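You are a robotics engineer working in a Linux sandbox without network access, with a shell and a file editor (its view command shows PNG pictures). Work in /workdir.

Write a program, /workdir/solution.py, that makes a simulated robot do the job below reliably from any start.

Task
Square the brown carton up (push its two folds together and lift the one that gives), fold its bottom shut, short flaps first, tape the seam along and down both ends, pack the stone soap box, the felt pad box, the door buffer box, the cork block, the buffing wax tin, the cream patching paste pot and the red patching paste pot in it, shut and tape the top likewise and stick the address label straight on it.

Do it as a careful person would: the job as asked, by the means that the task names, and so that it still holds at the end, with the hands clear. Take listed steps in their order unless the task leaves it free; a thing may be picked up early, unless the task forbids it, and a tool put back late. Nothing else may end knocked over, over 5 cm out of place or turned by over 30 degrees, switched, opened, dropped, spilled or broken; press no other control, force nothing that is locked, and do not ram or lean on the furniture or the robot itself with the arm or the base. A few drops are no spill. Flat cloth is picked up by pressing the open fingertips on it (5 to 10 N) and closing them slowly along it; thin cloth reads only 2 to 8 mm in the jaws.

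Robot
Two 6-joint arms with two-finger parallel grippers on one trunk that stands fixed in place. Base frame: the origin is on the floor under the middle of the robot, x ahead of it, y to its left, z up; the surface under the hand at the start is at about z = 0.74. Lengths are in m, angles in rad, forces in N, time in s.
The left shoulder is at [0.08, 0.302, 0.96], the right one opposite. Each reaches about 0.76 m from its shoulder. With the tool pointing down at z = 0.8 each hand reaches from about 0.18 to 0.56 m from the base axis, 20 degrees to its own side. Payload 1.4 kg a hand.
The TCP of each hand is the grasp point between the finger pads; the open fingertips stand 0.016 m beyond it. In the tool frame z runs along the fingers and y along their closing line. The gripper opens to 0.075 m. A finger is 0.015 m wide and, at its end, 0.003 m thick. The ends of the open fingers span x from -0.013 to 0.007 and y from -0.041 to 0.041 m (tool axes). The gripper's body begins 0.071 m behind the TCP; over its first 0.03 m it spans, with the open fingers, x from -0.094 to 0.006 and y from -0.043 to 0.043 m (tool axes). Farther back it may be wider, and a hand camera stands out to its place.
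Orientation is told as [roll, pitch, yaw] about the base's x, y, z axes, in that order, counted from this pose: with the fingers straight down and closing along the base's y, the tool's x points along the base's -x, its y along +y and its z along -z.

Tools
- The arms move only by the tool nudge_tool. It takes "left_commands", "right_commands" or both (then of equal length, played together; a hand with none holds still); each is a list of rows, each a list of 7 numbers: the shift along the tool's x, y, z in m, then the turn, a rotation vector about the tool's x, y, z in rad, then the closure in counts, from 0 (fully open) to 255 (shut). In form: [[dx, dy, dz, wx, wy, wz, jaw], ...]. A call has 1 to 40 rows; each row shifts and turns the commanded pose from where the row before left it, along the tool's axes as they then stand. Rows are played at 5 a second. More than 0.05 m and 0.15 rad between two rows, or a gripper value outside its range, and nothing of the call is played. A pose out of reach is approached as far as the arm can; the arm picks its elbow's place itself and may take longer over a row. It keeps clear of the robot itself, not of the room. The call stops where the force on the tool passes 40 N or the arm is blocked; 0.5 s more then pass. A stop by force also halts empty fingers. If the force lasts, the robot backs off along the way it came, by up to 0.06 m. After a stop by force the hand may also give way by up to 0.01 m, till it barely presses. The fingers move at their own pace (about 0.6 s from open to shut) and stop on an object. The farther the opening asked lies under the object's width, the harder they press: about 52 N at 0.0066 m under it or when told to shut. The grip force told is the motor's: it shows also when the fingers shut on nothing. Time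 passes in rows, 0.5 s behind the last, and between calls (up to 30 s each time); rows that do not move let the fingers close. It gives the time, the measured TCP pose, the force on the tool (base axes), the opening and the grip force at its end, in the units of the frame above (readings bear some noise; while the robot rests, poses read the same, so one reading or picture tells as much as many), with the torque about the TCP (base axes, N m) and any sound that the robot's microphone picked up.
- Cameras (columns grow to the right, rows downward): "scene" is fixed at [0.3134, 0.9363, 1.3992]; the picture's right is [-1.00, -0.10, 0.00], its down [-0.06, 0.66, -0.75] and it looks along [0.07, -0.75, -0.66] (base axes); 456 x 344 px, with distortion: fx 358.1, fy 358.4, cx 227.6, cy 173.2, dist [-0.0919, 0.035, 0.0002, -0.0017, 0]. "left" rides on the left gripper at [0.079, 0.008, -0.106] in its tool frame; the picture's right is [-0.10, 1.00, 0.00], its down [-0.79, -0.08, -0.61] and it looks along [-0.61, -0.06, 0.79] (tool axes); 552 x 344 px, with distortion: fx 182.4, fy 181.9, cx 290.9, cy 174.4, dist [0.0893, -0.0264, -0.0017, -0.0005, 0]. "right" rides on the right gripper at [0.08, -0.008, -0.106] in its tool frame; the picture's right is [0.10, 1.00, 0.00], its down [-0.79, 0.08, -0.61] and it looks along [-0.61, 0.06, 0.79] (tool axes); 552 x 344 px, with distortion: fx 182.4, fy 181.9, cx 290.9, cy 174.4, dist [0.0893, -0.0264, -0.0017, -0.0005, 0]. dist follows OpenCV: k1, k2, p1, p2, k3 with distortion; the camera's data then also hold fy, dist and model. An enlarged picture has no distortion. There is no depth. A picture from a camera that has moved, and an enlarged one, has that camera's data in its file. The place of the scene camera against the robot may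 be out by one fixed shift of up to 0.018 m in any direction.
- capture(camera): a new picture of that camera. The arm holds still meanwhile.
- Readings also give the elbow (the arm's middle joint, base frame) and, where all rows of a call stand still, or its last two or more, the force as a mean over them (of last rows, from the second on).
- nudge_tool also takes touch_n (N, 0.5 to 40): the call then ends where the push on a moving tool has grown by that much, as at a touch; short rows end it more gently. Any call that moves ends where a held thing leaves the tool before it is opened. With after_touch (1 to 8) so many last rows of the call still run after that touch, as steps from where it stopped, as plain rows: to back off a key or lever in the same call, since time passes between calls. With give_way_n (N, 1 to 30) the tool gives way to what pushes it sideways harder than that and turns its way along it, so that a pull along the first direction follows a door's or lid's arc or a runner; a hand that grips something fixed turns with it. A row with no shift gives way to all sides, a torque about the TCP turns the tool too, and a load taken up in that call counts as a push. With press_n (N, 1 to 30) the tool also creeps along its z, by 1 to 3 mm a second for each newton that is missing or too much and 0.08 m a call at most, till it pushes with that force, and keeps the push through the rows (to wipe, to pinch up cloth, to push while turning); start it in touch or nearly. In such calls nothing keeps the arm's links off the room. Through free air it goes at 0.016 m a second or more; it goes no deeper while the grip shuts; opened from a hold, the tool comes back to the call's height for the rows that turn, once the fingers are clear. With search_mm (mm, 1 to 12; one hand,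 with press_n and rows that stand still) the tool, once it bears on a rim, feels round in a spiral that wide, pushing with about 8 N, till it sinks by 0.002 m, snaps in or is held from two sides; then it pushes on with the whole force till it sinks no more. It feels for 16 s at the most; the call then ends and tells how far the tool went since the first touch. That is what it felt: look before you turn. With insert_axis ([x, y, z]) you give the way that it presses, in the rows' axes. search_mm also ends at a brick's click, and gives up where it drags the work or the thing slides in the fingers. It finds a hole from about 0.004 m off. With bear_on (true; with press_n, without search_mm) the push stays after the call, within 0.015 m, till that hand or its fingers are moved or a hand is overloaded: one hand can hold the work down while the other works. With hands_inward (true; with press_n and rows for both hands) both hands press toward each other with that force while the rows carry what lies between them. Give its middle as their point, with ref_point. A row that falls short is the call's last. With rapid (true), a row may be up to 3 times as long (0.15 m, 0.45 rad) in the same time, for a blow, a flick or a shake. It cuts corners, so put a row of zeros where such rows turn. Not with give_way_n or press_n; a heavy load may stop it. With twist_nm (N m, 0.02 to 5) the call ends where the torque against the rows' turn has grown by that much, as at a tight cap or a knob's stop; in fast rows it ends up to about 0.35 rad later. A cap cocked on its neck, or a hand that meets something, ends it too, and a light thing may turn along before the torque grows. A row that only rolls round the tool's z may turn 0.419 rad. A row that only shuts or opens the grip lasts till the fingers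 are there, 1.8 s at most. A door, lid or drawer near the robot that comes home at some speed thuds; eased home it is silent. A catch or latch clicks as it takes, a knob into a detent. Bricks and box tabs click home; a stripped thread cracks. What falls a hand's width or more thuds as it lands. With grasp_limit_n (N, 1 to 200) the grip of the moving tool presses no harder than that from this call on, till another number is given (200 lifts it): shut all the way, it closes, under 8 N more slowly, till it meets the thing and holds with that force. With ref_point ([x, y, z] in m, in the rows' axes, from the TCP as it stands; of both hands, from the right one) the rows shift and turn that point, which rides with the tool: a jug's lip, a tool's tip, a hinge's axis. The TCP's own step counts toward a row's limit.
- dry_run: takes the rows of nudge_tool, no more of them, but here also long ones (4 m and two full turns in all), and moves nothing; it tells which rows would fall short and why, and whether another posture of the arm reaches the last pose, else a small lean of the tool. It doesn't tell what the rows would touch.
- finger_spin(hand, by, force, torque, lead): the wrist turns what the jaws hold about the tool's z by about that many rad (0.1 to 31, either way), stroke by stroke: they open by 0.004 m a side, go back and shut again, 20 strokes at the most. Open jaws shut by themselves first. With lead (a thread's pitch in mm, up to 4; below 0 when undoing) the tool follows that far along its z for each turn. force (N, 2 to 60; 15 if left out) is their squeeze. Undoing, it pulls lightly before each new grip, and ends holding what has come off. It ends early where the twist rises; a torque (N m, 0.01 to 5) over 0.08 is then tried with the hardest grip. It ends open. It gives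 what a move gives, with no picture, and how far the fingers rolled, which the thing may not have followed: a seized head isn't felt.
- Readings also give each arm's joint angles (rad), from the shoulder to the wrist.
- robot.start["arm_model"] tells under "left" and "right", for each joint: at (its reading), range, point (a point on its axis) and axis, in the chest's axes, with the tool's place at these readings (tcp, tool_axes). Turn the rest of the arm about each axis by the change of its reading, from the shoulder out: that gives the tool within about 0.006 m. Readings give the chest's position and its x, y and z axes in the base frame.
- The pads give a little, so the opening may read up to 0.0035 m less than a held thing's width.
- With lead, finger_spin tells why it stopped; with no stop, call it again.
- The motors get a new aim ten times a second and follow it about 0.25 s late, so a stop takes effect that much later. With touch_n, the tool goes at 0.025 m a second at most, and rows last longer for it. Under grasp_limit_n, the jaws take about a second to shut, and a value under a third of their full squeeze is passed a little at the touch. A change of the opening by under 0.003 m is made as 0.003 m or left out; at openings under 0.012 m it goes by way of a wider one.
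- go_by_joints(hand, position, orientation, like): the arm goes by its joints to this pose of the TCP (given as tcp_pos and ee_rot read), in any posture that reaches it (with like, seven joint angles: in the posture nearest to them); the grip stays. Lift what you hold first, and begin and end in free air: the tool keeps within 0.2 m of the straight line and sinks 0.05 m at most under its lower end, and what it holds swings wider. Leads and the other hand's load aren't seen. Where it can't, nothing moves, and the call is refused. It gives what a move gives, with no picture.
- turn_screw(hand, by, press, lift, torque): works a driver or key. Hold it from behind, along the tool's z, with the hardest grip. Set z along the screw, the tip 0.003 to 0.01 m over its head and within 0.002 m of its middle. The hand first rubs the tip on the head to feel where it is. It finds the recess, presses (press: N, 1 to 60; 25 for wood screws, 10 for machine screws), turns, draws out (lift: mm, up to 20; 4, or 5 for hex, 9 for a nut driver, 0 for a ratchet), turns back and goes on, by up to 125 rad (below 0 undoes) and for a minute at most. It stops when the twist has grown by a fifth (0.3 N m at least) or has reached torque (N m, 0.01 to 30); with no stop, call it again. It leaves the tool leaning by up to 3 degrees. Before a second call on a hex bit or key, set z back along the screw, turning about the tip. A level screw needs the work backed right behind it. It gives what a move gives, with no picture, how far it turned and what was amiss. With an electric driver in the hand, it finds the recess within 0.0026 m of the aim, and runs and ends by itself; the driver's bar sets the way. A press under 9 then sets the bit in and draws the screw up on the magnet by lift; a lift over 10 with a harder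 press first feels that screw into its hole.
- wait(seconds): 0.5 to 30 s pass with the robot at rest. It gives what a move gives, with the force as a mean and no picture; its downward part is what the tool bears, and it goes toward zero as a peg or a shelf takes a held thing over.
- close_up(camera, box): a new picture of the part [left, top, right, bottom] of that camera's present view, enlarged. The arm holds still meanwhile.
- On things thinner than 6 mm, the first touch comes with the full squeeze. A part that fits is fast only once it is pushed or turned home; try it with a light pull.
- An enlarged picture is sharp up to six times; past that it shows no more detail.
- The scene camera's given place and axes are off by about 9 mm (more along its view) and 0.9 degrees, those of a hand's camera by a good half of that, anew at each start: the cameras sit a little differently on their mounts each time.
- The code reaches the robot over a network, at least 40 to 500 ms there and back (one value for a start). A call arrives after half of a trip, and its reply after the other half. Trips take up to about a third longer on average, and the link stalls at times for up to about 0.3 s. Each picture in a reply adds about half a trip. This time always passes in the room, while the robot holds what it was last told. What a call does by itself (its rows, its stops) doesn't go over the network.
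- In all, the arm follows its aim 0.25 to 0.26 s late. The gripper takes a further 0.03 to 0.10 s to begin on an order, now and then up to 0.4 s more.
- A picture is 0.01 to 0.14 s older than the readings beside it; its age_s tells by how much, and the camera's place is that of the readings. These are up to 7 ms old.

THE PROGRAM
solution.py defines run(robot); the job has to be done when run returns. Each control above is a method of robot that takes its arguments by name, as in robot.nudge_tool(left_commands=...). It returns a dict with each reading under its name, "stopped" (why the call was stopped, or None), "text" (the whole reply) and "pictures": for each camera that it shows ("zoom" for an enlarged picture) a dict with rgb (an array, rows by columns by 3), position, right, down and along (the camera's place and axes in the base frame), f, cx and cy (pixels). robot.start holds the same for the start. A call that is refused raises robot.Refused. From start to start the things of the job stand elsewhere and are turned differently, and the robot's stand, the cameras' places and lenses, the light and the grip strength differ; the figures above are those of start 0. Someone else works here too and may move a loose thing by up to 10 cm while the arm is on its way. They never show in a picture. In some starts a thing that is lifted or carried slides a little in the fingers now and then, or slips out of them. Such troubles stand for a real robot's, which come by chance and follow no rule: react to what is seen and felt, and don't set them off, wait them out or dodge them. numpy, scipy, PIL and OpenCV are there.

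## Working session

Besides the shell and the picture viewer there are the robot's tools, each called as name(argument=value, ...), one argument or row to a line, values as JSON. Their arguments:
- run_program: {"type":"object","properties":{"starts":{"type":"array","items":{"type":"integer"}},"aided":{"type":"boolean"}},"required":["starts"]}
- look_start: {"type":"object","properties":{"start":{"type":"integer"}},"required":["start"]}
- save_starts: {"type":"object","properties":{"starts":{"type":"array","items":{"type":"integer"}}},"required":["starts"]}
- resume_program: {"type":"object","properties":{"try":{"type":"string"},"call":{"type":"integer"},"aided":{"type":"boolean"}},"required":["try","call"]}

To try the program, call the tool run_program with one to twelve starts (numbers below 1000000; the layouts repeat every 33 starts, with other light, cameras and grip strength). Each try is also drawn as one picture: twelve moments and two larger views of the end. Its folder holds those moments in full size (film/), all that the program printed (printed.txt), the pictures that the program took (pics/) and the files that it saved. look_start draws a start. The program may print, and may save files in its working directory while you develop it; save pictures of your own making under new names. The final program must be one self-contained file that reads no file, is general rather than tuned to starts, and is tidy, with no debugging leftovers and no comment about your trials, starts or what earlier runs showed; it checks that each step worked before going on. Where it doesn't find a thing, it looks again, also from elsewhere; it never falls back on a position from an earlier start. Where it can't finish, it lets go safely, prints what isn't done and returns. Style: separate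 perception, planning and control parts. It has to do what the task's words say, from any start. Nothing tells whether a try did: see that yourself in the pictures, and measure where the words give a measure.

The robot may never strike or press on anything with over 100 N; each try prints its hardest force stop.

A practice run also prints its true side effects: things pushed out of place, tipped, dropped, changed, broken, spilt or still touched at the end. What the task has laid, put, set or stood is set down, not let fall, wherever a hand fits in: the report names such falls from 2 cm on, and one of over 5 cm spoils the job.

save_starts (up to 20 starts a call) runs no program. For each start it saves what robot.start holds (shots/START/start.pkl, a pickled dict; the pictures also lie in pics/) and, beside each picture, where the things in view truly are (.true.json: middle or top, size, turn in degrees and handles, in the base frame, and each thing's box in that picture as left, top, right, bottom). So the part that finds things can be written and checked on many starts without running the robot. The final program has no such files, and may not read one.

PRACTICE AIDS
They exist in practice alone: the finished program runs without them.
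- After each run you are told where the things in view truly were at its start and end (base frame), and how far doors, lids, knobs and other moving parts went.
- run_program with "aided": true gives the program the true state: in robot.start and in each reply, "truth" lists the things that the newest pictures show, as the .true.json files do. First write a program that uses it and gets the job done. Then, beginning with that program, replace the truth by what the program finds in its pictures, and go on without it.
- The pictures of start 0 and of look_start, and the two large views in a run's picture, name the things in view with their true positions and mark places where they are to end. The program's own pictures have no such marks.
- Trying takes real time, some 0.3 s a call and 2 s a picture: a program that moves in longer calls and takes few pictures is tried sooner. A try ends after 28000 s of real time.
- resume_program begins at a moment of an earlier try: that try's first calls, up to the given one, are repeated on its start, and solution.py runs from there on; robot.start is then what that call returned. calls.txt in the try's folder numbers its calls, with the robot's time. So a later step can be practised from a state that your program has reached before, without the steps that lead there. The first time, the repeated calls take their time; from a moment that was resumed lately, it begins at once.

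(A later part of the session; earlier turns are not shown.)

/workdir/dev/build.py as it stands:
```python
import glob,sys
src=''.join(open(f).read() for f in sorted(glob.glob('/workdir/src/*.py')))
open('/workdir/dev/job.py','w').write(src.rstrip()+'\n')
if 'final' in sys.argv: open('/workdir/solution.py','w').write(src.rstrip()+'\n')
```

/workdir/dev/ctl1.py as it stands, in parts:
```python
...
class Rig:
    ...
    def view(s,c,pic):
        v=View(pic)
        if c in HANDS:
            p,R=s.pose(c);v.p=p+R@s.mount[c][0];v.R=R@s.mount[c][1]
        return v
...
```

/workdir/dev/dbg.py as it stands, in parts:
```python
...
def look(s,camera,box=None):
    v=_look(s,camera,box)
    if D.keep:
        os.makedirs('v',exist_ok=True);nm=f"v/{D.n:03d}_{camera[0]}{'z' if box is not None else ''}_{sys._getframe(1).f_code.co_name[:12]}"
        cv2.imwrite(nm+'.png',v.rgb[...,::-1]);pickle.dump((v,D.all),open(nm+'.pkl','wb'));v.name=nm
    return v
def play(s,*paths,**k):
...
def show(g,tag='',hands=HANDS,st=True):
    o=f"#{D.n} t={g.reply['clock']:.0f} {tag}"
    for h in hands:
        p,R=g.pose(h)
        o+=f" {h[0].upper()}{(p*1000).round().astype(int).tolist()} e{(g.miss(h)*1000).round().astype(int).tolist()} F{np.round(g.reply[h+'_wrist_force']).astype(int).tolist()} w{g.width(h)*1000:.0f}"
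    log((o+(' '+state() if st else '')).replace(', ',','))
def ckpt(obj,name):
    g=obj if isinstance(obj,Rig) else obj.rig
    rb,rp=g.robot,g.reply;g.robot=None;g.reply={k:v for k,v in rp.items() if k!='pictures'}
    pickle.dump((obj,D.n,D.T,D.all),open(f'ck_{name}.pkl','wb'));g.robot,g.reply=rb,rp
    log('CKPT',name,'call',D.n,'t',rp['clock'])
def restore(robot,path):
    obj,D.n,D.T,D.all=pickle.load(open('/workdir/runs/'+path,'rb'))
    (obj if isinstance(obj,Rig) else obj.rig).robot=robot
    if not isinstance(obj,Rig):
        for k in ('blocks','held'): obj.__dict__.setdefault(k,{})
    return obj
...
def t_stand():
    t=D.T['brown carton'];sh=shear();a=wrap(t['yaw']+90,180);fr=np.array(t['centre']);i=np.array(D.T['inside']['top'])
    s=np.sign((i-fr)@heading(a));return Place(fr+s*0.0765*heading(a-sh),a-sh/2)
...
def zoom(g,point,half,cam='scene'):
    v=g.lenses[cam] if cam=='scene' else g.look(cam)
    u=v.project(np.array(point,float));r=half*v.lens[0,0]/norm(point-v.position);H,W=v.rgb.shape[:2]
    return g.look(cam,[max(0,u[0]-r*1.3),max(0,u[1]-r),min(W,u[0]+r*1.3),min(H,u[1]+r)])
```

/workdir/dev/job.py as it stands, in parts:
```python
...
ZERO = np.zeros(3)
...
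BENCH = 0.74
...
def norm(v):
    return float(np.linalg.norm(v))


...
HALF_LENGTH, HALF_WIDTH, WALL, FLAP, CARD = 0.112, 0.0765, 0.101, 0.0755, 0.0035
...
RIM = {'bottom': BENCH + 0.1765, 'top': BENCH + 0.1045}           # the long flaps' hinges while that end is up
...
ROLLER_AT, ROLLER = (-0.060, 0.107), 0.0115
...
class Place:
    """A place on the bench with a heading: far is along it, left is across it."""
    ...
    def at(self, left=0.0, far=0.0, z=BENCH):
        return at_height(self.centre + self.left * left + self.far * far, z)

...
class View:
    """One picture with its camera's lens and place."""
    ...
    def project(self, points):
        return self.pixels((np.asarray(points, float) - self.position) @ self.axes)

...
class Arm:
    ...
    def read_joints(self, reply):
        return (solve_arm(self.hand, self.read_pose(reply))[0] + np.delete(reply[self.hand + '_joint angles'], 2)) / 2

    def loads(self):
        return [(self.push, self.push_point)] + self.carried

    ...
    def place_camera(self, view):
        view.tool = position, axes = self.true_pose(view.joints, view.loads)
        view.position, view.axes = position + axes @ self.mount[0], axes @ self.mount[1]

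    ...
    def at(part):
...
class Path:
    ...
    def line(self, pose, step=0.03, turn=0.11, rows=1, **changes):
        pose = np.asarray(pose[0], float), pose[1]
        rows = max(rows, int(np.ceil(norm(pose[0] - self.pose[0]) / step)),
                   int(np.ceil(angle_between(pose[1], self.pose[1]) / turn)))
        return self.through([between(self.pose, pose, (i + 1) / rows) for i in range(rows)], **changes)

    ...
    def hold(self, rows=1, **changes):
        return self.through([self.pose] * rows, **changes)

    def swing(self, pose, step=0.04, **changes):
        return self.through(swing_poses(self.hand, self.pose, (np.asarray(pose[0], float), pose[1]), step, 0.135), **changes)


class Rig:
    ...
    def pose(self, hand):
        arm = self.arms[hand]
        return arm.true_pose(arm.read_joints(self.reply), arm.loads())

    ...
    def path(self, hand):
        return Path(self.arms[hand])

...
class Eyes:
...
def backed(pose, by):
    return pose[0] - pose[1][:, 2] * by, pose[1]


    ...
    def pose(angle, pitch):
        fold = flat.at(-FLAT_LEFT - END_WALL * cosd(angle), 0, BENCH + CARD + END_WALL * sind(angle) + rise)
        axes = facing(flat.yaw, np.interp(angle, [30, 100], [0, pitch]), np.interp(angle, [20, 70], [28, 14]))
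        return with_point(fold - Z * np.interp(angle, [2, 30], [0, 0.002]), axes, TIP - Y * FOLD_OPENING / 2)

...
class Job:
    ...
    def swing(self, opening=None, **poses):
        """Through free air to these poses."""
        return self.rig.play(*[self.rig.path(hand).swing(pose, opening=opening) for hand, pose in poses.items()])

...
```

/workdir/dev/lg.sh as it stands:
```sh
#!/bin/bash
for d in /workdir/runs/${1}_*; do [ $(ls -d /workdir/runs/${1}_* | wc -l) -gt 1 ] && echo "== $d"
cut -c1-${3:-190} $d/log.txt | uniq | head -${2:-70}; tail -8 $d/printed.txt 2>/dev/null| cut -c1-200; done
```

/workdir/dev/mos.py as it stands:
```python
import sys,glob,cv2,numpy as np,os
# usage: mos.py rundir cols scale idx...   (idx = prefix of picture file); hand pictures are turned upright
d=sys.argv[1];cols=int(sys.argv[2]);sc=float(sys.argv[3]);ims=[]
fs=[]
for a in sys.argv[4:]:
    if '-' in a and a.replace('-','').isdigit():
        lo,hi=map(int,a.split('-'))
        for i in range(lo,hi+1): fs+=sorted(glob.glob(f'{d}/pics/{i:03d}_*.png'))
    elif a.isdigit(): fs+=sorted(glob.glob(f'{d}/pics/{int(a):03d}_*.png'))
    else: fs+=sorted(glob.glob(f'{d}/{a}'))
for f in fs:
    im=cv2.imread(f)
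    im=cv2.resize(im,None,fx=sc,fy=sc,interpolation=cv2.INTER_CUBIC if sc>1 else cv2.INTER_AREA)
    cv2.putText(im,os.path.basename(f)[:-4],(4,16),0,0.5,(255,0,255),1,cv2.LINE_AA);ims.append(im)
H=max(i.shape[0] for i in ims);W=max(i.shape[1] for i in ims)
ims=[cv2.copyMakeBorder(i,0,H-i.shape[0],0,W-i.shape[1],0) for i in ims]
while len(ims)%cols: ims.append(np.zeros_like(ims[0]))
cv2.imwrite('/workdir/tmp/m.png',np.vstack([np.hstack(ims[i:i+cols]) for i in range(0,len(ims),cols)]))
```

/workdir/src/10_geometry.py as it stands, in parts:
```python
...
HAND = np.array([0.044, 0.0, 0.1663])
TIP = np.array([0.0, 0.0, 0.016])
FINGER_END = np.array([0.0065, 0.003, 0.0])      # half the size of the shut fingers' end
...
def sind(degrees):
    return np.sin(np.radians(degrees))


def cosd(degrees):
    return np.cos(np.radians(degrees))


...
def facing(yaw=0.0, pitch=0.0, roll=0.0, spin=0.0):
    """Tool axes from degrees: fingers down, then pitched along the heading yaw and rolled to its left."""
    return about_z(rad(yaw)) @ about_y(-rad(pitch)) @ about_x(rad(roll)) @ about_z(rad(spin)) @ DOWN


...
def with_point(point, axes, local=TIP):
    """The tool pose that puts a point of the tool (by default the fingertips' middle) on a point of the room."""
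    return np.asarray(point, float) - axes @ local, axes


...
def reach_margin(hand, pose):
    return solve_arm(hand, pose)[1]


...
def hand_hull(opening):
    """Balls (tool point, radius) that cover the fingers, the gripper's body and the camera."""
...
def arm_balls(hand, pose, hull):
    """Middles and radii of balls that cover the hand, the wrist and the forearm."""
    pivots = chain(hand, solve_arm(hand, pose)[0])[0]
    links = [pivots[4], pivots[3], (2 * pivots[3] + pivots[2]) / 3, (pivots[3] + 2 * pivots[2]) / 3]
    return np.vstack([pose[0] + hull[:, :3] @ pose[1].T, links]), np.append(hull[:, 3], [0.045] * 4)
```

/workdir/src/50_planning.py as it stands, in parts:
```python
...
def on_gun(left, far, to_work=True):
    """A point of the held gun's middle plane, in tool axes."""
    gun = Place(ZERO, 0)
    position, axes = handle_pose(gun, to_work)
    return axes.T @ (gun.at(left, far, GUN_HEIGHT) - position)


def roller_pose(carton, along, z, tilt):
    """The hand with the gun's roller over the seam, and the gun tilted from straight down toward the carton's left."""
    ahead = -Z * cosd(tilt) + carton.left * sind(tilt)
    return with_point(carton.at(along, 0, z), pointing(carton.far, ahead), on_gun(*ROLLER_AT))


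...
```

resume_program(
  try="runs/060_start9",
  call=121,
  aided=true,
)

```text
start 9: the program ran to its end; ended at 275 s after 24 calls; force stops 0; side effects: cp gun is still touched; picture: runs/061_start9/film.png
truly, at the start (base frame, m): brown carton middle [0.498, -0.03, 0.742], turned -98.0 degrees; stone soap box middle [0.429, 0.272, 0.754], turned -140.0 degrees; brown carton inside top [0.454, -0.024, 0.818], turned -98.0 degrees; felt pad box middle [0.559, 0.254, 0.756], turned 136.0 degrees; door buffer box middle [0.51, 0.42, 0.752], turned 135.0 degrees; cork block middle [0.682, 0.232, 0.753], turned 36.0 degrees; buffing wax tin middle [0.374, 0.162, 0.755], turned 38.0 degrees; patching paste pot middle [0.417, 0.404, 0.76], turned 57.0 degrees; patching paste pot middle [0.702, 0.341, 0.76], turned -101.0 degrees; address label middle [0.611, -0.557, 0.815], turned -79.0 degrees; brown carton front bottom flap middle [0.41, -0.018, 0.742], turned to 0.0 degrees (shut 90.0, open 0.0); brown carton back bottom flap middle [0.389, -0.166, 0.751], turned to 0.0 degrees (shut 90.0, open 0.0); brown carton left bottom flap middle [0.419, 0.016, 0.748], turned to 0.0 degrees (shut 90.0, open 0.0); brown carton back wall middle [0.477, -0.179, 0.751], turned to 178.0 degrees (shut 90.0, open 0.0); brown carton left wall middle [0.503, 0.005, 0.748], turned to 2.0 degrees (shut 90.0, open 0.0); brown carton right wall middle [0.472, -0.214, 0.744], turned to 2.0 degrees (shut 90.0, open 0.0)
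truly, at the end (base frame, m): brown carton middle [0.347, -0.081, 0.866], turned -73.0 degrees; stone soap box middle [0.429, 0.272, 0.754], turned -140.0 degrees; brown carton inside top [0.421, -0.058, 0.911], turned -73.0 degrees; felt pad box middle [0.559, 0.254, 0.756], turned 136.0 degrees; door buffer box middle [0.51, 0.42, 0.752], turned 135.0 degrees; cork block middle [0.682, 0.232, 0.753], turned 36.0 degrees; patching paste pot middle [0.417, 0.404, 0.76], turned 57.0 degrees; patching paste pot middle [0.702, 0.341, 0.76], turned -101.0 degrees; address label middle [0.611, -0.557, 0.815], turned -79.0 degrees; red tape gun middle [0.376, 0.14, 1.018], turned -61.0 degrees; brown carton left bottom flap middle [0.398, 0.008, 0.912], turned to 91.3 degrees (shut 90.0, open 0.0); brown carton left wall middle [0.389, 0.045, 0.866], turned to 87.4 degrees (shut 90.0, open 0.0); brown carton front bottom flap middle [0.384, -0.07, 0.917], turned to 90.3 degrees (shut 90.0, open 0.0); brown carton back bottom flap middle [0.459, -0.053, 0.917], turned to 90.2 degrees (shut 90.0, open 0.0); brown carton left top flap middle [0.389, 0.045, 0.782], turned to -0.0 degrees (shut 90.0, open 0.0); brown carton back wall middle [0.496, -0.042, 0.866], turned to 92.6 degrees (shut 90.0, open 0.0)
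truly, parts that move: brown carton front bottom flap turns from 90 (shut) to 0 (open) degrees: 0 at the start, 0 to 90.4 on the way, 90.3 at the end; brown carton back bottom flap turns from 90 (shut) to 0 (open) degrees: 0 at the start, 0 to 90.4 on the way, 90.2 at the end; brown carton left bottom flap turns from 90 (shut) to 0 (open) degrees: 0 at the start, 0 to 91.6 on the way, 91.3 at the end; brown carton back wall turns from 90 (shut) to 0 (open) degrees: 178 at the start, 92.6 to 178 on the way, 92.6 at the end; brown carton left wall turns from 90 (shut) to 0 (open) degrees: 2 at the start, 2 to 87.4 on the way, 87.4 at the end; brown carton right wall turns from 90 (shut) to 0 (open) degrees: 2 at the start, 2 to 87.4 on the way, 87.4 at the end; brown carton left top flap turns from 90 (shut) to 0 (open) degrees: -0 at the start, -0 to -0 on the way, -0 at the end; brown carton right bottom flap turns from 90 (shut) to 0 (open) degrees: 91.4 at the start, 91 to 91.4 on the way, 91 at the end
```

```bash
cd /workdir; dev/lg.sh 061; python3 dev/mos.py runs/061_start9 3 0.8 'v/*.png'
```

```text
[0.4158 0.005  0.74  ] 14.900000000000006
#122 t=244 roller -36 1 11 t-0 R[438,-60,1122] e[1,0,0] F[-2,-4,4] w22 W=87.4 bbf=90 fbf=90 lbf=92 rbf=91 |[341,-13,866] y-74 t90
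    heard rip
#124 t=252 roller 36 -2 10 t-25 R[396,92,1116] e[0,-2,-2] F[0,-5,3] w22 W=87.4 bbf=90 fbf=90 lbf=92 rbf=91 |[340,-13,866] y-74 t90
    heard rip, rip, rip
#125 t=256 roller 78 -3 8 t-45 R[370,189,1086] e[-1,-3,-3] F[-1,-7,0] w22 W=87.4 bbf=90 fbf=90 lbf=92 rbf=91 |[340,-13,866] y-74 t90
    heard rip
#126 t=257 roller 102 -3 8 t-49 R[359,223,1078] e[-2,-3,-1] F[-3,-12,-3] w22 W=87.4 bbf=90 fbf=90 lbf=92 rbf=91 |[340,-13,866] y-74 t90
CKPT end call 127 t 257.4
#128 t=259 roller 119 -1 14 t-49 R[355,238,1084] e[-2,-4,6] F[-3,-14,-6] w22 W=87.4 bbf=90 fbf=90 lbf=92 rbf=91 |[340,-13,866] y-74 t90
#129 t=260 roller 125 -3 6 t-50 R[352,246,1074] e[-2,-5,8] F[-3,-14,-6] w22 W=87.4 bbf=90 fbf=90 lbf=92 rbf=91 |[340,-13,866] y-74 t90
#131 t=262 roller 121 -0 -9 t-49 R[355,242,1060] e[-1,-3,13] F[0,6,-3] w22 W=87.4 bbf=90 fbf=90 lbf=92 rbf=91 |[342,-19,866] y-74 t90
#132 t=263 roller 117 0 -28 t-49 R[356,237,1041] e[-1,-2,15] F[0,6,-2] w22 W=87.4 bbf=90 fbf=90 lbf=92 rbf=91 |[343,-23,866] y-73 t90
#134 t=265 roller 111 -0 -59 t-50 R[357,234,1009] e[-2,-1,12] F[0,3,-1] w22 W=87.4 bbf=90 fbf=90 lbf=92 rbf=91 |[345,-30,866] y-73 t90
CKPT down call 135 t 264.8
#136 t=267 roller 110 0 -73 t-35 R[369,193,1021] e[-1,1,-3] F[2,10,-4] w22 W=87.4 bbf=90 fbf=90 lbf=92 rbf=91 |[347,-39,866] y-73 t90
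#138 t=269 roller 113 0 -71 t-25 R[376,164,1036] e[-2,2,-1] F[2,8,-6] w22 W=87.4 bbf=90 fbf=90 lbf=91 rbf=91 |[350,-50,866] y-72 t90
#140 t=271 roller 122 2 -69 t-9 R[388,121,1044] e[-2,3,6] F[2,7,-4] w22 W=87.4 bbf=90 fbf=90 lbf=91 rbf=91 |[358,-73,866] y-72 t90
#142 t=273 roller 148 0 -68 t-9 R[380,145,1045] e[-2,-2,8] F[-3,-9,-5] w22 W=87.4 bbf=90 fbf=90 lbf=91 rbf=91 |[358,-73,866] y-72 t90
#144 t=275 roller 178 3 -51 t-8 R[374,173,1062] e[0,-3,9] F[-2,-8,-5] w22 W=87.4 bbf=90 fbf=90 lbf=91 rbf=91 |[358,-73,866] y-72 t90
```

View /workdir/tmp/m.png

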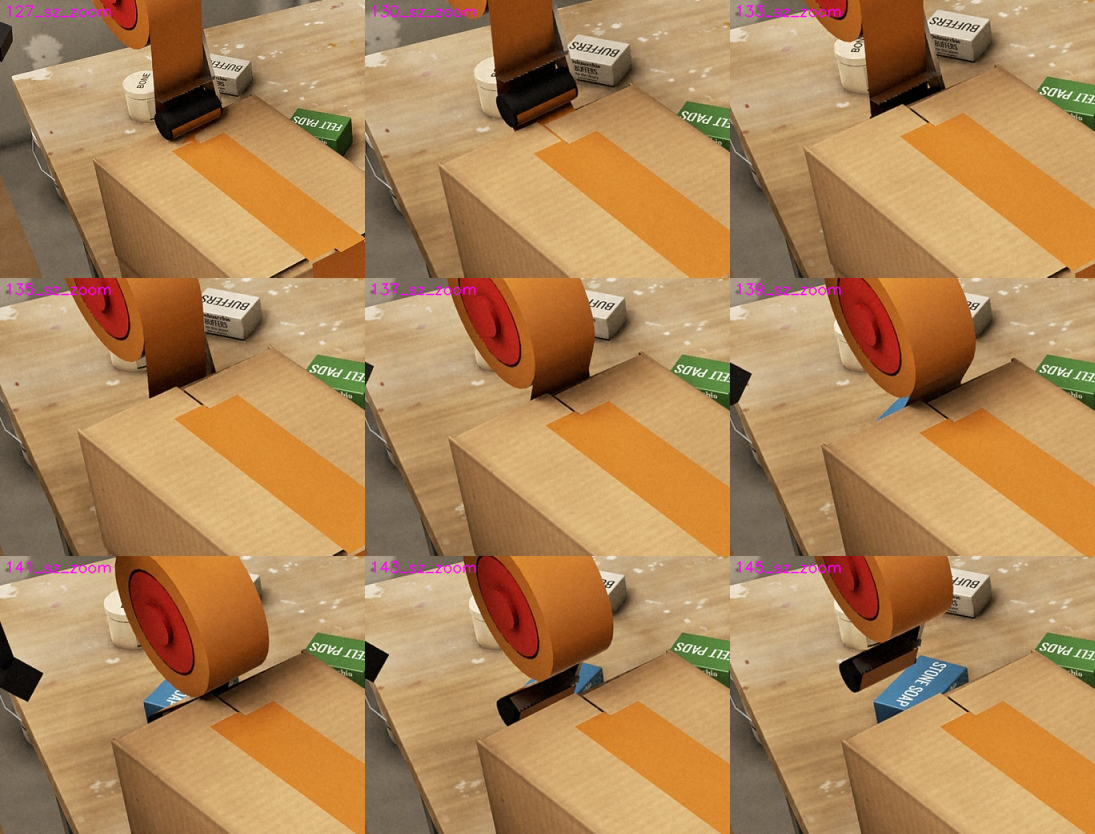

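```bash
cd /workdir; python3 - <<'EOF'
import cv2,numpy as np
a=[cv2.imread(f'runs/061_start9/v/{n}_sz_zoom.png') for n in (127,130,143,145)]
print(a[0].shape)
b=[cv2.resize(i[40:240,130:360],None,fx=2.6,fy=2.6,interpolation=cv2.INTER_CUBIC) for i in a[:2]]+[cv2.resize(i[120:320,110:340],None,fx=2.6,fy=2.6,interpolation=cv2.INTER_CUBIC) for i in a[2:]]
cv2.imwrite('tmp/m.png',np.vstack([np.hstack(b[:2]),np.hstack(b[2:])]))
EOF
cat runs/061_start9/printed.txt | tail; tail -25 runs/061_start9/calls.txt | cut -c1-200
```

```text
(347, 456, 3)
121 241.7 s close_up
122 243.6 s nudge_tool
123 247.2 s nudge_tool
124 252.0 s nudge_tool
125 255.6 s nudge_tool
126 257.4 s nudge_tool
127 257.6 s close_up
128 258.8 s nudge_tool
129 260.0 s nudge_tool
130 260.1 s close_up
131 261.6 s nudge_tool
132 263.0 s nudge_tool
133 263.1 s close_up
134 264.8 s nudge_tool
135 264.9 s close_up
136 267.1 s nudge_tool
137 267.2 s close_up
138 269.1 s nudge_tool
139 269.2 s close_up
140 271.2 s nudge_tool
141 271.3 s close_up
142 273.0 s nudge_tool
143 273.1 s close_up
144 275.0 s nudge_tool
145 275.1 s close_up
```

View /workdir/tmp/m.png

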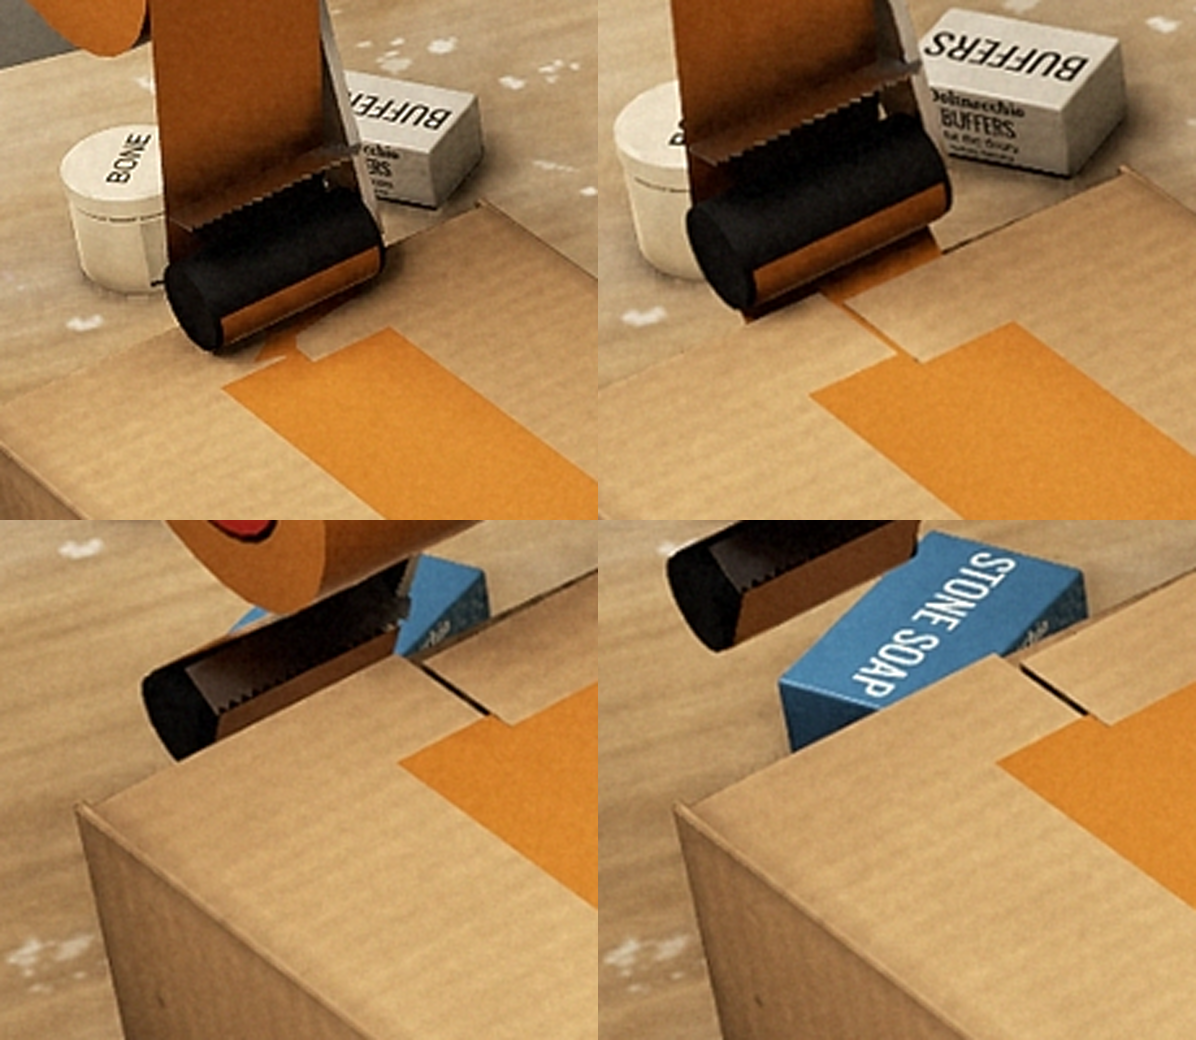

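View /workdir/runs/061_start9/film.png

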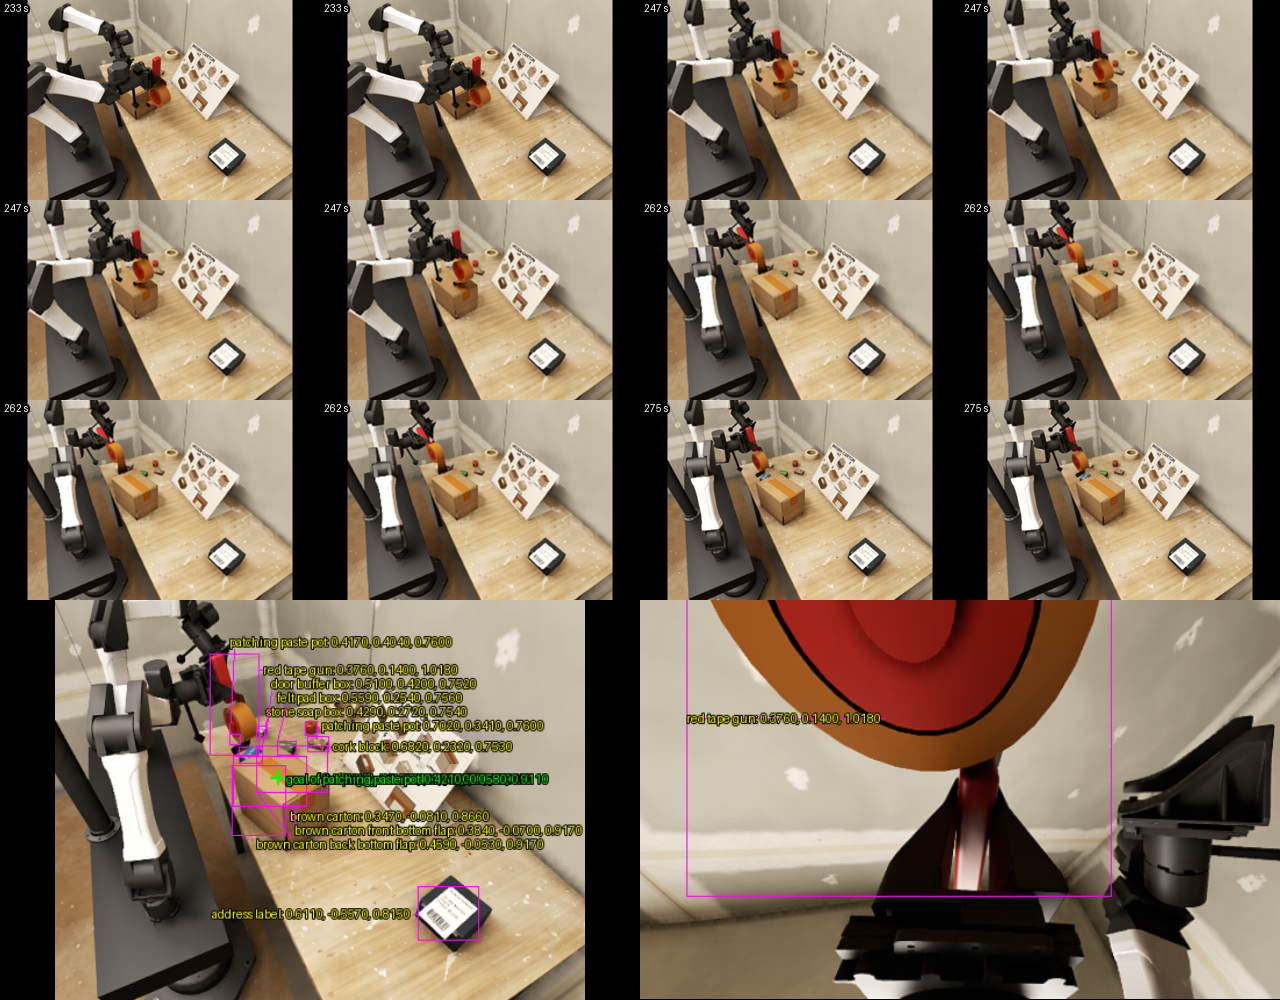

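```bash
cd /workdir; cat >> src/50_planning.py <<'EOF'
def view_pose(point, axes, distance):
    """The hand's pose, with these axes, that has a point in the free middle of its camera's view."""
    return with_point(point, axes, CAMERA + distance * np.array([-sind(10), 0, cosd(10)]))


EOF
sed -i 's/^TIP = np.array(\[0.0, 0.0, 0.016\])/TIP = np.array([0.0, 0.0, 0.016])\nCAMERA = np.array([0.08, 0.0, -0.106])/' src/10_geometry.py; python3 dev/build.py; cd dev; python3 - <<'EOF'
from dbg import *
c=Place([.415,.005],15);top=RIM['bottom']
P=c.at(0.12,0,top-0.025)
rs=[roller_pose(c,a,top+z,t) for a,z,t in[(0.08,.01,-45),(.125,0,-50),(.125,-.07,-65),(.125,-.07,-20),(.18,0,-65)]]
def gunballs(p):
    pts=[on_gun(0,0),on_gun(-.027,-.1),on_gun(-.027,-.18),on_gun(-.06,.107)]
    m,r=arm_balls('right',p,hand_hull(.022));return np.vstack([m,[p[0]+p[1]@q for q in pts]]),np.r_[r,.06,.03,.03,.03]
RB=[gunballs(p) for p in rs]
out=[]
for yaw in range(-150,-40,10):
  for pitch in range(40,95,10):
    for spin in range(-180,180,30):
      for d in (.3,.36):
        p=view_pose(P,facing(yaw,pitch,0,spin),d);m=reach_margin('left',p)
        if m<.1: continue
        b,r=arm_balls('left',p,hand_hull(0))
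        cl=min((cdist(b,B)-r[:,None]-R).min() for B,R in RB);z=(b[:,2]-r).min()
        if z>.8 and cl>.03: out.append((yaw,pitch,spin,d,round(m,2),round(cl,3),round(z,2)))
for o in out[:40]: print(o)
print(len(out))
EOF
```

```text
(-60, 90, -120, 0.36, 0.17, np.float64(0.045), np.float64(0.8))
(-60, 90, -90, 0.36, 0.1, np.float64(0.038), np.float64(0.85))
(-50, 90, -120, 0.36, 0.42, np.float64(0.044), np.float64(0.8))
3
```

```bash
cd /workdir; cat > dev/tp.py <<'EOF'
from dbg import *
class TP:
    def __init__(s,j,c,top=RIM['bottom']+CARD/2): s.j,s.g,s.c,s.top=j,j.rig,c,top
    def rol(s):
        g,c=s.g,s.c
        p,R=g.pose('right');q=p+R@on_gun(*ROLLER_AT)-c.centre
        t=np.degrees(np.arctan2(R[:,0]@c.left,-R[2,0]))
        show(g,'roller %.0f %.0f %.0f t%.0f %s'%(q@c.left*1e3,q@c.far*1e3,(q[2]+BENCH-s.top)*1e3,t,g.reply.get('heard','')),['right'])
        return q@c.left,q[2]+BENCH-s.top
    def go(s,*ws,step=0.008,**k):
        p=s.g.path('right')
        for al,z,t,(pl,pz) in ws: p.line(roller_pose(s.c,al,s.top+z,t),step=step,turn=0.06,push=s.c.left*pl+Z*pz)
        s.g.play(p,**k);return s.rol()
    def see(s,half=0.075,z=-.02):
        g=s.g;v=View.__new__(View);v.__dict__.update(g.lenses['left'].__dict__)
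        a=g.arms['left'];v.joints,v.loads=a.read_joints(g.reply),a.loads();a.place_camera(v)
        P=s.c.at(0.115,0,s.top+z);u=v.project(P);r=half*182/norm(P-v.position)
        g.look('left',[u[0]-r*1.2,u[1]-r,u[0]+r*1.2,u[1]+r])
EOF
cat > solution.py <<'EOF'
import sys; sys.path.insert(0,'/workdir/dev')
from tp import *
def run(robot):
    j=restore(robot,'060_start9/ck_corner.pkl');g=rig=j.rig
    c=t_stand();t=TP(j,c);go=t.go;top=t.top;half=HALF_LENGTH+CARD/2;R=ROLLER
    al,zz=go((-0.035,R,0,(1,-10)))
    g.play(g.path('left').hold(3,push=ZERO).line(backed(g.arms['left'].goal,0.06)).swing((np.array([.4,.42,1.0]),facing(-40,35))).swing(view_pose(c.at(.12,0,top-.025),facing(-55,86,0,-100),.36)))
    go((0.05,R,-15,(0.5,-9)));ckpt(j,'mid')
    go((0.06,R,-15,(0,-4)))
    go((half-0.004,R,-15,(0,-3)));t.see();zoom(g,c.at(0.1,0,.92),.1)
    go((half-0.002,R,-60,(0,-3)));t.see();zoom(g,c.at(0.1,0,.92),.1);ckpt(j,'end')
    go((half+0.008,R-0.006,-60,(0,-3)))
    go((half+R,-0.005,-60,(0,-1)));t.see()
    go((half+R-0.004,-0.02,-60,(0,-1)));t.see()
    go((half+R-0.01,-0.04,-60,(0,-1)));t.see()
    go((half+R-0.015,-0.06,-60,(0,-1)));t.see();ckpt(j,'down')
    go((half+R+0.01,-0.06,-60,(0,0)));t.see()
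    go((half+R+0.03,-0.06,-60,(0,0)));t.see()
    go((half+R+0.03,-0.06,-30,(0,0)));t.see()
    go((half+R+0.05,-0.06,-10,(0,0)));t.see()
EOF
```

```text
(no output)
```

resume_program(
  try="runs/060_start9",
  call=121,
  aided=true,
)

```text
start 9: the program crashed; ended at 254 s after 4 calls; force stops 0; side effects: cp gun is still touched; picture: runs/062_start9/film.png
truly, at the start (base frame, m): brown carton middle [0.498, -0.03, 0.742], turned -98.0 degrees; stone soap box middle [0.429, 0.272, 0.754], turned -140.0 degrees; brown carton inside top [0.454, -0.024, 0.818], turned -98.0 degrees; felt pad box middle [0.559, 0.254, 0.756], turned 136.0 degrees; door buffer box middle [0.51, 0.42, 0.752], turned 135.0 degrees; cork block middle [0.682, 0.232, 0.753], turned 36.0 degrees; buffing wax tin middle [0.374, 0.162, 0.755], turned 38.0 degrees; patching paste pot middle [0.417, 0.404, 0.76], turned 57.0 degrees; patching paste pot middle [0.702, 0.341, 0.76], turned -101.0 degrees; address label middle [0.611, -0.557, 0.815], turned -79.0 degrees; brown carton front bottom flap middle [0.41, -0.018, 0.742], turned to 0.0 degrees (shut 90.0, open 0.0); brown carton back bottom flap middle [0.389, -0.166, 0.751], turned to 0.0 degrees (shut 90.0, open 0.0); brown carton left bottom flap middle [0.419, 0.016, 0.748], turned to 0.0 degrees (shut 90.0, open 0.0); brown carton back wall middle [0.477, -0.179, 0.751], turned to 178.0 degrees (shut 90.0, open 0.0); brown carton left wall middle [0.503, 0.005, 0.748], turned to 2.0 degrees (shut 90.0, open 0.0); brown carton right wall middle [0.472, -0.214, 0.744], turned to 2.0 degrees (shut 90.0, open 0.0)
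truly, at the end (base frame, m): brown carton middle [0.332, -0.021, 0.866], turned -75.0 degrees; brown carton inside top [0.406, -0.001, 0.911], turned -75.0 degrees; door buffer box middle [0.51, 0.42, 0.752], turned 135.0 degrees; cork block middle [0.682, 0.232, 0.753], turned 36.0 degrees; patching paste pot middle [0.417, 0.404, 0.76], turned 57.0 degrees; patching paste pot middle [0.702, 0.341, 0.76], turned -101.0 degrees; address label middle [0.611, -0.557, 0.815], turned -79.0 degrees; red tape gun middle [0.432, -0.089, 1.072], turned -18.0 degrees; brown carton right bottom flap middle [0.428, -0.075, 0.912], turned to 91.4 degrees (shut 90.0, open 0.0); brown carton back bottom flap middle [0.445, 0.003, 0.917], turned to 90.3 degrees (shut 90.0, open 0.0); brown carton front bottom flap middle [0.369, -0.011, 0.917], turned to 90.4 degrees (shut 90.0, open 0.0); brown carton left bottom flap middle [0.387, 0.067, 0.912], turned to 91.6 degrees (shut 90.0, open 0.0); brown carton right wall middle [0.436, -0.112, 0.866], turned to 87.4 degrees (shut 90.0, open 0.0); brown carton left wall middle [0.378, 0.104, 0.866], turned to 87.4 degrees (shut 90.0, open 0.0); brown carton back wall middle [0.482, 0.013, 0.866], turned to 92.6 degrees (shut 90.0, open 0.0); brown carton left top flap middle [0.378, 0.104, 0.782], turned to -0.0 degrees (shut 90.0, open 0.0)
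truly, parts that move: brown carton front bottom flap turns from 90 (shut) to 0 (open) degrees: 0 at the start, 0 to 90.4 on the way, 90.4 at the end; brown carton back bottom flap turns from 90 (shut) to 0 (open) degrees: 0 at the start, 0 to 90.4 on the way, 90.3 at the end; brown carton left bottom flap turns from 90 (shut) to 0 (open) degrees: 0 at the start, 0 to 91.6 on the way, 91.6 at the end; brown carton back wall turns from 90 (shut) to 0 (open) degrees: 178 at the start, 92.6 to 178 on the way, 92.6 at the end; brown carton left wall turns from 90 (shut) to 0 (open) degrees: 2 at the start, 2 to 87.4 on the way, 87.4 at the end; brown carton right wall turns from 90 (shut) to 0 (open) degrees: 2 at the start, 2 to 87.4 on the way, 87.4 at the end; brown carton left top flap turns from 90 (shut) to 0 (open) degrees: -0 at the start, -0 to -0 on the way, -0 at the end; brown carton right bottom flap turns from 90 (shut) to 0 (open) degrees: 91.4 at the start, 91.4 to 91.4 on the way, 91.4 at the end
Traceback (most recent call last):
  File "solution.py", line 7, in run
    g.play(g.path('left').hold(3,push=ZERO).line(backed(g.arms['left'].goal,0.06)).swing((np.array([.4,.42,1.0]),facing(-40,35))).swing(view_pose(c.at(.12,0,top-.025),facing(-55,86,0,-100),.36)))
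    ~~~~~~^^^^^^^^^^^^^^^^^^^^^^^^^^^^^^^^^^^^^^^^^^^^^^^^^^^^^^^^^^^^^^^^^^^^^^^^^^^^^^^^^^^^^^^^^^^^^^^^^^^^^^^^^^^^^^^^^^^^^^^^^^^^^^^^^^^^^^^^^^^^^^^^^^^^^^^^^^^^^^^^^^^^^^^^^^^^^^^^^^^^^^^^^
  File "/workdir/dev/dbg.py", line 45, in play
    if not ok and D.strict and 'left the tool' not in s.stop and 'touch_n' not in k: s.look('scene');raise Exception('stop')
                                                                                                     ^^^^^^^^^^^^^^^^^^^^^^^
Exception: stop
```

```bash
cd /workdir; dev/lg.sh 062 | sed 's/W=.*|/|/'; python3 dev/mos.py runs/062_start9 4 0.7 'v/*.png'
```

```text
#122 t=244 roller -36 1 11 t-0 rip R[438,-60,1122] e[1,0,0] F[-2,-4,4] w22 |[341,-13,866] y-74 t90
  STOP #124 run:7 out of reach: row 19 (row 19: the arm would meet the robot's body; short by 0.004 m and 0.07 rad)
  File "solution.py", line 7, in run
    g.play(g.path('left').hold(3,push=ZERO).line(backed(g.arms['left'].goal,0.06)).swing((np.array([.4,.42,1.0]),facing(-40,35))).swing(view_pose(c.at(.12,0,top-.025),facing(-55,86,0,-100),.36)))
    ~~~~~~^^^^^^^^^^^^^^^^^^^^^^^^^^^^^^^^^^^^^^^^^^^^^^^^^^^^^^^^^^^^^^^^^^^^^^^^^^^^^^^^^^^^^^^^^^^^^^^^^^^^^^^^^^^^^^^^^^^^^^^^^^^^^^^^^^^^^^^^^^^^^^^^^^^^^^^^^^^^^^^^^^^^^^^^^^^^^^^^^^^^^^^^^
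  File "/workdir/dev/dbg.py", line 45, in play
    if not ok and D.strict and 'left the tool' not in s.stop and 'touch_n' not in k: s.look('scene');raise Exception('stop')
                                                                                                     ^^^^^^^^^^^^^^^^^^^^^^^
Exception: stop
```

View /workdir/tmp/m.png

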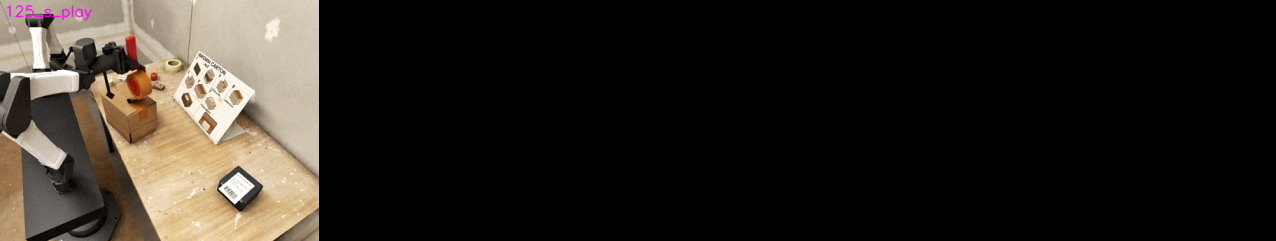

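```bash
cd /workdir/dev; python3 - <<'EOF'
from dbg import *
c=Place([.415,.005],15);top=RIM['bottom']
P=c.at(0.12,0,top-0.025)
rs=[roller_pose(c,a,top+z,t) for a,z,t in[(0.08,.01,-45),(.125,0,-60),(.125,-.06,-60),(.125,-.07,-20),(.16,-.06,-60)]]
def gunballs(p):
    pts=[on_gun(0,0),on_gun(-.027,-.1),on_gun(-.027,-.18),on_gun(-.06,.107)]
    m,r=arm_balls('right',p,hand_hull(.022));return np.vstack([m,[p[0]+p[1]@q for q in pts]]),np.r_[r,.06,.03,.03,.03]
RB=[gunballs(p) for p in rs]
out=[]
for yaw in range(-130,-60,10):
  for pitch in range(40,100,10):
    for spin in range(-180,180,30):
      for d in (.36,.42,.48):
        p=view_pose(P,facing(yaw,pitch,0,spin),d);m=reach_margin('left',p)
        if m<.05: continue
        b,r=arm_balls('left',p,hand_hull(0))
        cl=min((cdist(b,B)-r[:,None]-R).min() for B,R in RB);z=(b[:,2]-r).min()
        if z>.785 and cl>.02 and (b[:,0]-r).min()>.15: out.append((yaw,pitch,spin,d,round(m,2),round(cl,3),round(z,2),p[0].round(2)))
for o in out[:40]: print(*o)
print(len(out))
EOF
```

```text
0
```

```bash
cd /workdir/dev; python3 - <<'EOF'
from dbg import *
c=Place([.415,.005],15);top=RIM['bottom']
P=c.at(0.12,0,top-0.025)
rs=[roller_pose(c,a,top+z,t) for a,z,t in[(0.08,.01,-45),(.125,0,-60),(.125,-.06,-60),(.125,-.07,-20),(.16,-.06,-60)]]
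def gunballs(p):
    pts=[on_gun(0,0),on_gun(-.027,-.1),on_gun(-.027,-.18),on_gun(-.06,.107)]
    m,r=arm_balls('right',p,hand_hull(.022));return np.vstack([m,[p[0]+p[1]@q for q in pts]]),np.r_[r,.06,.03,.03,.03]
RB=[gunballs(p) for p in rs]
out=[]
# any camera position, point anywhere within the wide side view
for x in (.35,.42,.49,.56):
 for y in (.35,.42,.5,.58):
  for z in (.84,.9,.96):
   for yaw in range(-120,1,20):
    for pitch in range(20,100,20):
     for spin in range(-180,180,45):
        R=facing(yaw,pitch,0,spin);p=(np.array([x,y,z]),R)
        q=R.T@(P-p[0])-CAMERA
        a=np.degrees(np.arctan2(-q[0],q[2]));b=np.degrees(np.arctan2(q[1],np.hypot(q[0],q[2])))
        if not(0<a<35 and abs(b)<45): continue
        m=reach_margin('left',p)
        if m<.1: continue
        bb,r=arm_balls('left',p,hand_hull(0))
        cl=min((cdist(bb,B)-r[:,None]-R).min() for B,R in RB);zz=(bb[:,2]-r).min()
        if zz>.785 and cl>.03 and (bb[:,0]-r).min()>.15: out.append((round(norm(q),2),x,y,z,yaw,pitch,spin,int(a),int(b),round(m,2),round(cl,3),round(zz,2),(p[0]+R@CAMERA).round(2)))
for o in sorted(out,key=lambda o:o[0])[:25]: print(*o)
print(len(out))
EOF
```

```text
0.32 0.35 0.35 0.84 -60 60 -135 6 31 0.14 0.038 0.8 [0.37 0.43 0.94]
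0.32 0.35 0.35 0.9 -80 60 -135 1 14 0.2 0.034 0.86 [0.39 0.42 1.  ]
0.33 0.42 0.35 0.9 -80 60 -135 11 22 0.18 0.034 0.86 [0.46 0.42 1.  ]
0.33 0.49 0.35 0.96 -60 40 -180 2 39 0.39 0.032 0.95 [0.49 0.36 1.09]
0.34 0.35 0.35 0.9 -80 60 90 13 -18 0.11 0.031 0.89 [0.26 0.43 0.95]
0.35 0.35 0.35 0.9 -60 80 -135 20 13 0.28 0.053 0.82 [0.35 0.46 0.97]
0.35 0.49 0.35 0.96 -60 60 0 19 -36 0.5 0.03 0.93 [0.42 0.46 0.94]
0.36 0.42 0.42 0.9 -40 60 -180 1 44 0.29 0.047 0.85 [0.38 0.45 1.02]
0.36 0.49 0.35 0.96 -60 40 0 30 -35 0.43 0.038 0.95 [0.43 0.46 0.99]
0.37 0.35 0.42 0.84 -80 40 90 13 -44 0.34 0.048 0.83 [0.26 0.47 0.92]
0.38 0.35 0.42 0.9 -80 40 90 11 -35 0.15 0.046 0.89 [0.26 0.47 0.98]
0.38 0.42 0.42 0.84 -60 60 45 13 -39 0.5 0.045 0.83 [0.31 0.5  0.84]
0.38 0.42 0.42 0.9 -60 40 45 16 -42 0.44 0.044 0.89 [0.32 0.49 0.94]
0.38 0.42 0.42 0.9 -60 60 45 5 -32 0.32 0.057 0.89 [0.31 0.5  0.9 ]
0.39 0.35 0.42 0.84 -60 40 45 34 -41 0.67 0.044 0.83 [0.25 0.49 0.88]
0.39 0.35 0.42 0.84 -60 60 -135 6 33 0.41 0.087 0.8 [0.37 0.5  0.94]
0.39 0.42 0.42 0.84 -60 60 -135 17 38 0.16 0.056 0.8 [0.44 0.5  0.94]
0.39 0.42 0.42 0.96 -60 40 45 9 -35 0.22 0.052 0.95 [0.32 0.49 1.  ]
0.39 0.42 0.42 0.96 -60 60 -180 3 27 0.22 0.058 0.91 [0.39 0.46 1.08]
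0.4 0.35 0.42 0.84 -60 60 45 21 -32 0.44 0.07 0.83 [0.24 0.5  0.84]
0.4 0.35 0.42 0.9 -60 40 45 25 -35 0.45 0.031 0.89 [0.25 0.49 0.94]
0.4 0.35 0.42 0.9 -60 60 45 14 -26 0.25 0.055 0.89 [0.24 0.5  0.9 ]
0.4 0.35 0.42 0.96 -60 60 -180 0 17 0.13 0.043 0.91 [0.32 0.46 1.08]
0.4 0.42 0.42 0.9 -60 60 -135 21 31 0.16 0.067 0.86 [0.44 0.5  1.  ]
0.4 0.49 0.42 0.96 -60 60 -180 6 36 0.26 0.058 0.91 [0.46 0.46 1.08]
48
```

```bash
cd /workdir; python3 - <<'EOF'
s=open('solution.py').read()
s=s.replace("view_pose(c.at(.12,0,top-.025),facing(-55,86,0,-100),.36)","(np.array([.42,.42,.9]),facing(-60,60,0,45))")
open('solution.py','w').write(s)
EOF
```

```text
(no output)
```

resume_program(
  try="runs/060_start9",
  call=121,
  aided=true,
)

```text
start 9: the program ran to its end; ended at 278 s after 27 calls; force stops 0; side effects: cp gun is still touched; picture: runs/063_start9/film.png
truly, at the start (base frame, m): brown carton middle [0.498, -0.03, 0.742], turned -98.0 degrees; stone soap box middle [0.429, 0.272, 0.754], turned -140.0 degrees; brown carton inside top [0.454, -0.024, 0.818], turned -98.0 degrees; felt pad box middle [0.559, 0.254, 0.756], turned 136.0 degrees; door buffer box middle [0.51, 0.42, 0.752], turned 135.0 degrees; cork block middle [0.682, 0.232, 0.753], turned 36.0 degrees; buffing wax tin middle [0.374, 0.162, 0.755], turned 38.0 degrees; patching paste pot middle [0.417, 0.404, 0.76], turned 57.0 degrees; patching paste pot middle [0.702, 0.341, 0.76], turned -101.0 degrees; address label middle [0.611, -0.557, 0.815], turned -79.0 degrees; brown carton front bottom flap middle [0.41, -0.018, 0.742], turned to 0.0 degrees (shut 90.0, open 0.0); brown carton back bottom flap middle [0.389, -0.166, 0.751], turned to 0.0 degrees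 (shut 90.0, open 0.0); brown carton left bottom flap middle [0.419, 0.016, 0.748], turned to 0.0 degrees (shut 90.0, open 0.0); brown carton back wall middle [0.477, -0.179, 0.751], turned to 178.0 degrees (shut 90.0, open 0.0); brown carton left wall middle [0.503, 0.005, 0.748], turned to 2.0 degrees (shut 90.0, open 0.0); brown carton right wall middle [0.472, -0.214, 0.744], turned to 2.0 degrees (shut 90.0, open 0.0)
truly, at the end (base frame, m): brown carton middle [0.334, -0.033, 0.866], turned -74.0 degrees; brown carton inside top [0.408, -0.012, 0.911], turned -74.0 degrees; felt pad box middle [0.559, 0.254, 0.756], turned 136.0 degrees; door buffer box middle [0.51, 0.42, 0.752], turned 135.0 degrees; cork block middle [0.682, 0.232, 0.753], turned 36.0 degrees; patching paste pot middle [0.702, 0.341, 0.76], turned -101.0 degrees; address label middle [0.611, -0.557, 0.815], turned -79.0 degrees; red tape gun middle [0.375, 0.142, 1.007], turned -68.0 degrees; brown carton left bottom flap middle [0.387, 0.055, 0.912], turned to 91.5 degrees (shut 90.0, open 0.0); brown carton left wall middle [0.378, 0.092, 0.866], turned to 87.4 degrees (shut 90.0, open 0.0); brown carton front bottom flap middle [0.371, -0.023, 0.917], turned to 90.3 degrees (shut 90.0, open 0.0); brown carton back bottom flap middle [0.447, -0.008, 0.917], turned to 90.2 degrees (shut 90.0, open 0.0); brown carton back wall middle [0.483, 0.002, 0.866], turned to 92.6 degrees (shut 90.0, open 0.0); brown carton left top flap middle [0.378, 0.092, 0.782], turned to -0.0 degrees (shut 90.0, open 0.0); brown carton right bottom flap middle [0.43, -0.086, 0.912], turned to 91.2 degrees (shut 90.0, open 0.0); brown carton front top flap middle [0.334, -0.033, 0.778], turned to -0.1 degrees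 (shut 90.0, open 0.0)
truly, parts that move: brown carton front bottom flap turns from 90 (shut) to 0 (open) degrees: 0 at the start, 0 to 90.4 on the way, 90.3 at the end; brown carton back bottom flap turns from 90 (shut) to 0 (open) degrees: 0 at the start, 0 to 90.4 on the way, 90.2 at the end; brown carton left bottom flap turns from 90 (shut) to 0 (open) degrees: 0 at the start, 0 to 91.6 on the way, 91.5 at the end; brown carton back wall turns from 90 (shut) to 0 (open) degrees: 178 at the start, 92.6 to 178 on the way, 92.6 at the end; brown carton left wall turns from 90 (shut) to 0 (open) degrees: 2 at the start, 2 to 87.4 on the way, 87.4 at the end; brown carton right wall turns from 90 (shut) to 0 (open) degrees: 2 at the start, 2 to 87.4 on the way, 87.4 at the end; brown carton left top flap turns from 90 (shut) to 0 (open) degrees: -0 at the start, -0 to -0 on the way, -0 at the end; brown carton right bottom flap turns from 90 (shut) to 0 (open) degrees: 91.4 at the start, 91.2 to 91.4 on the way, 91.2 at the end
```

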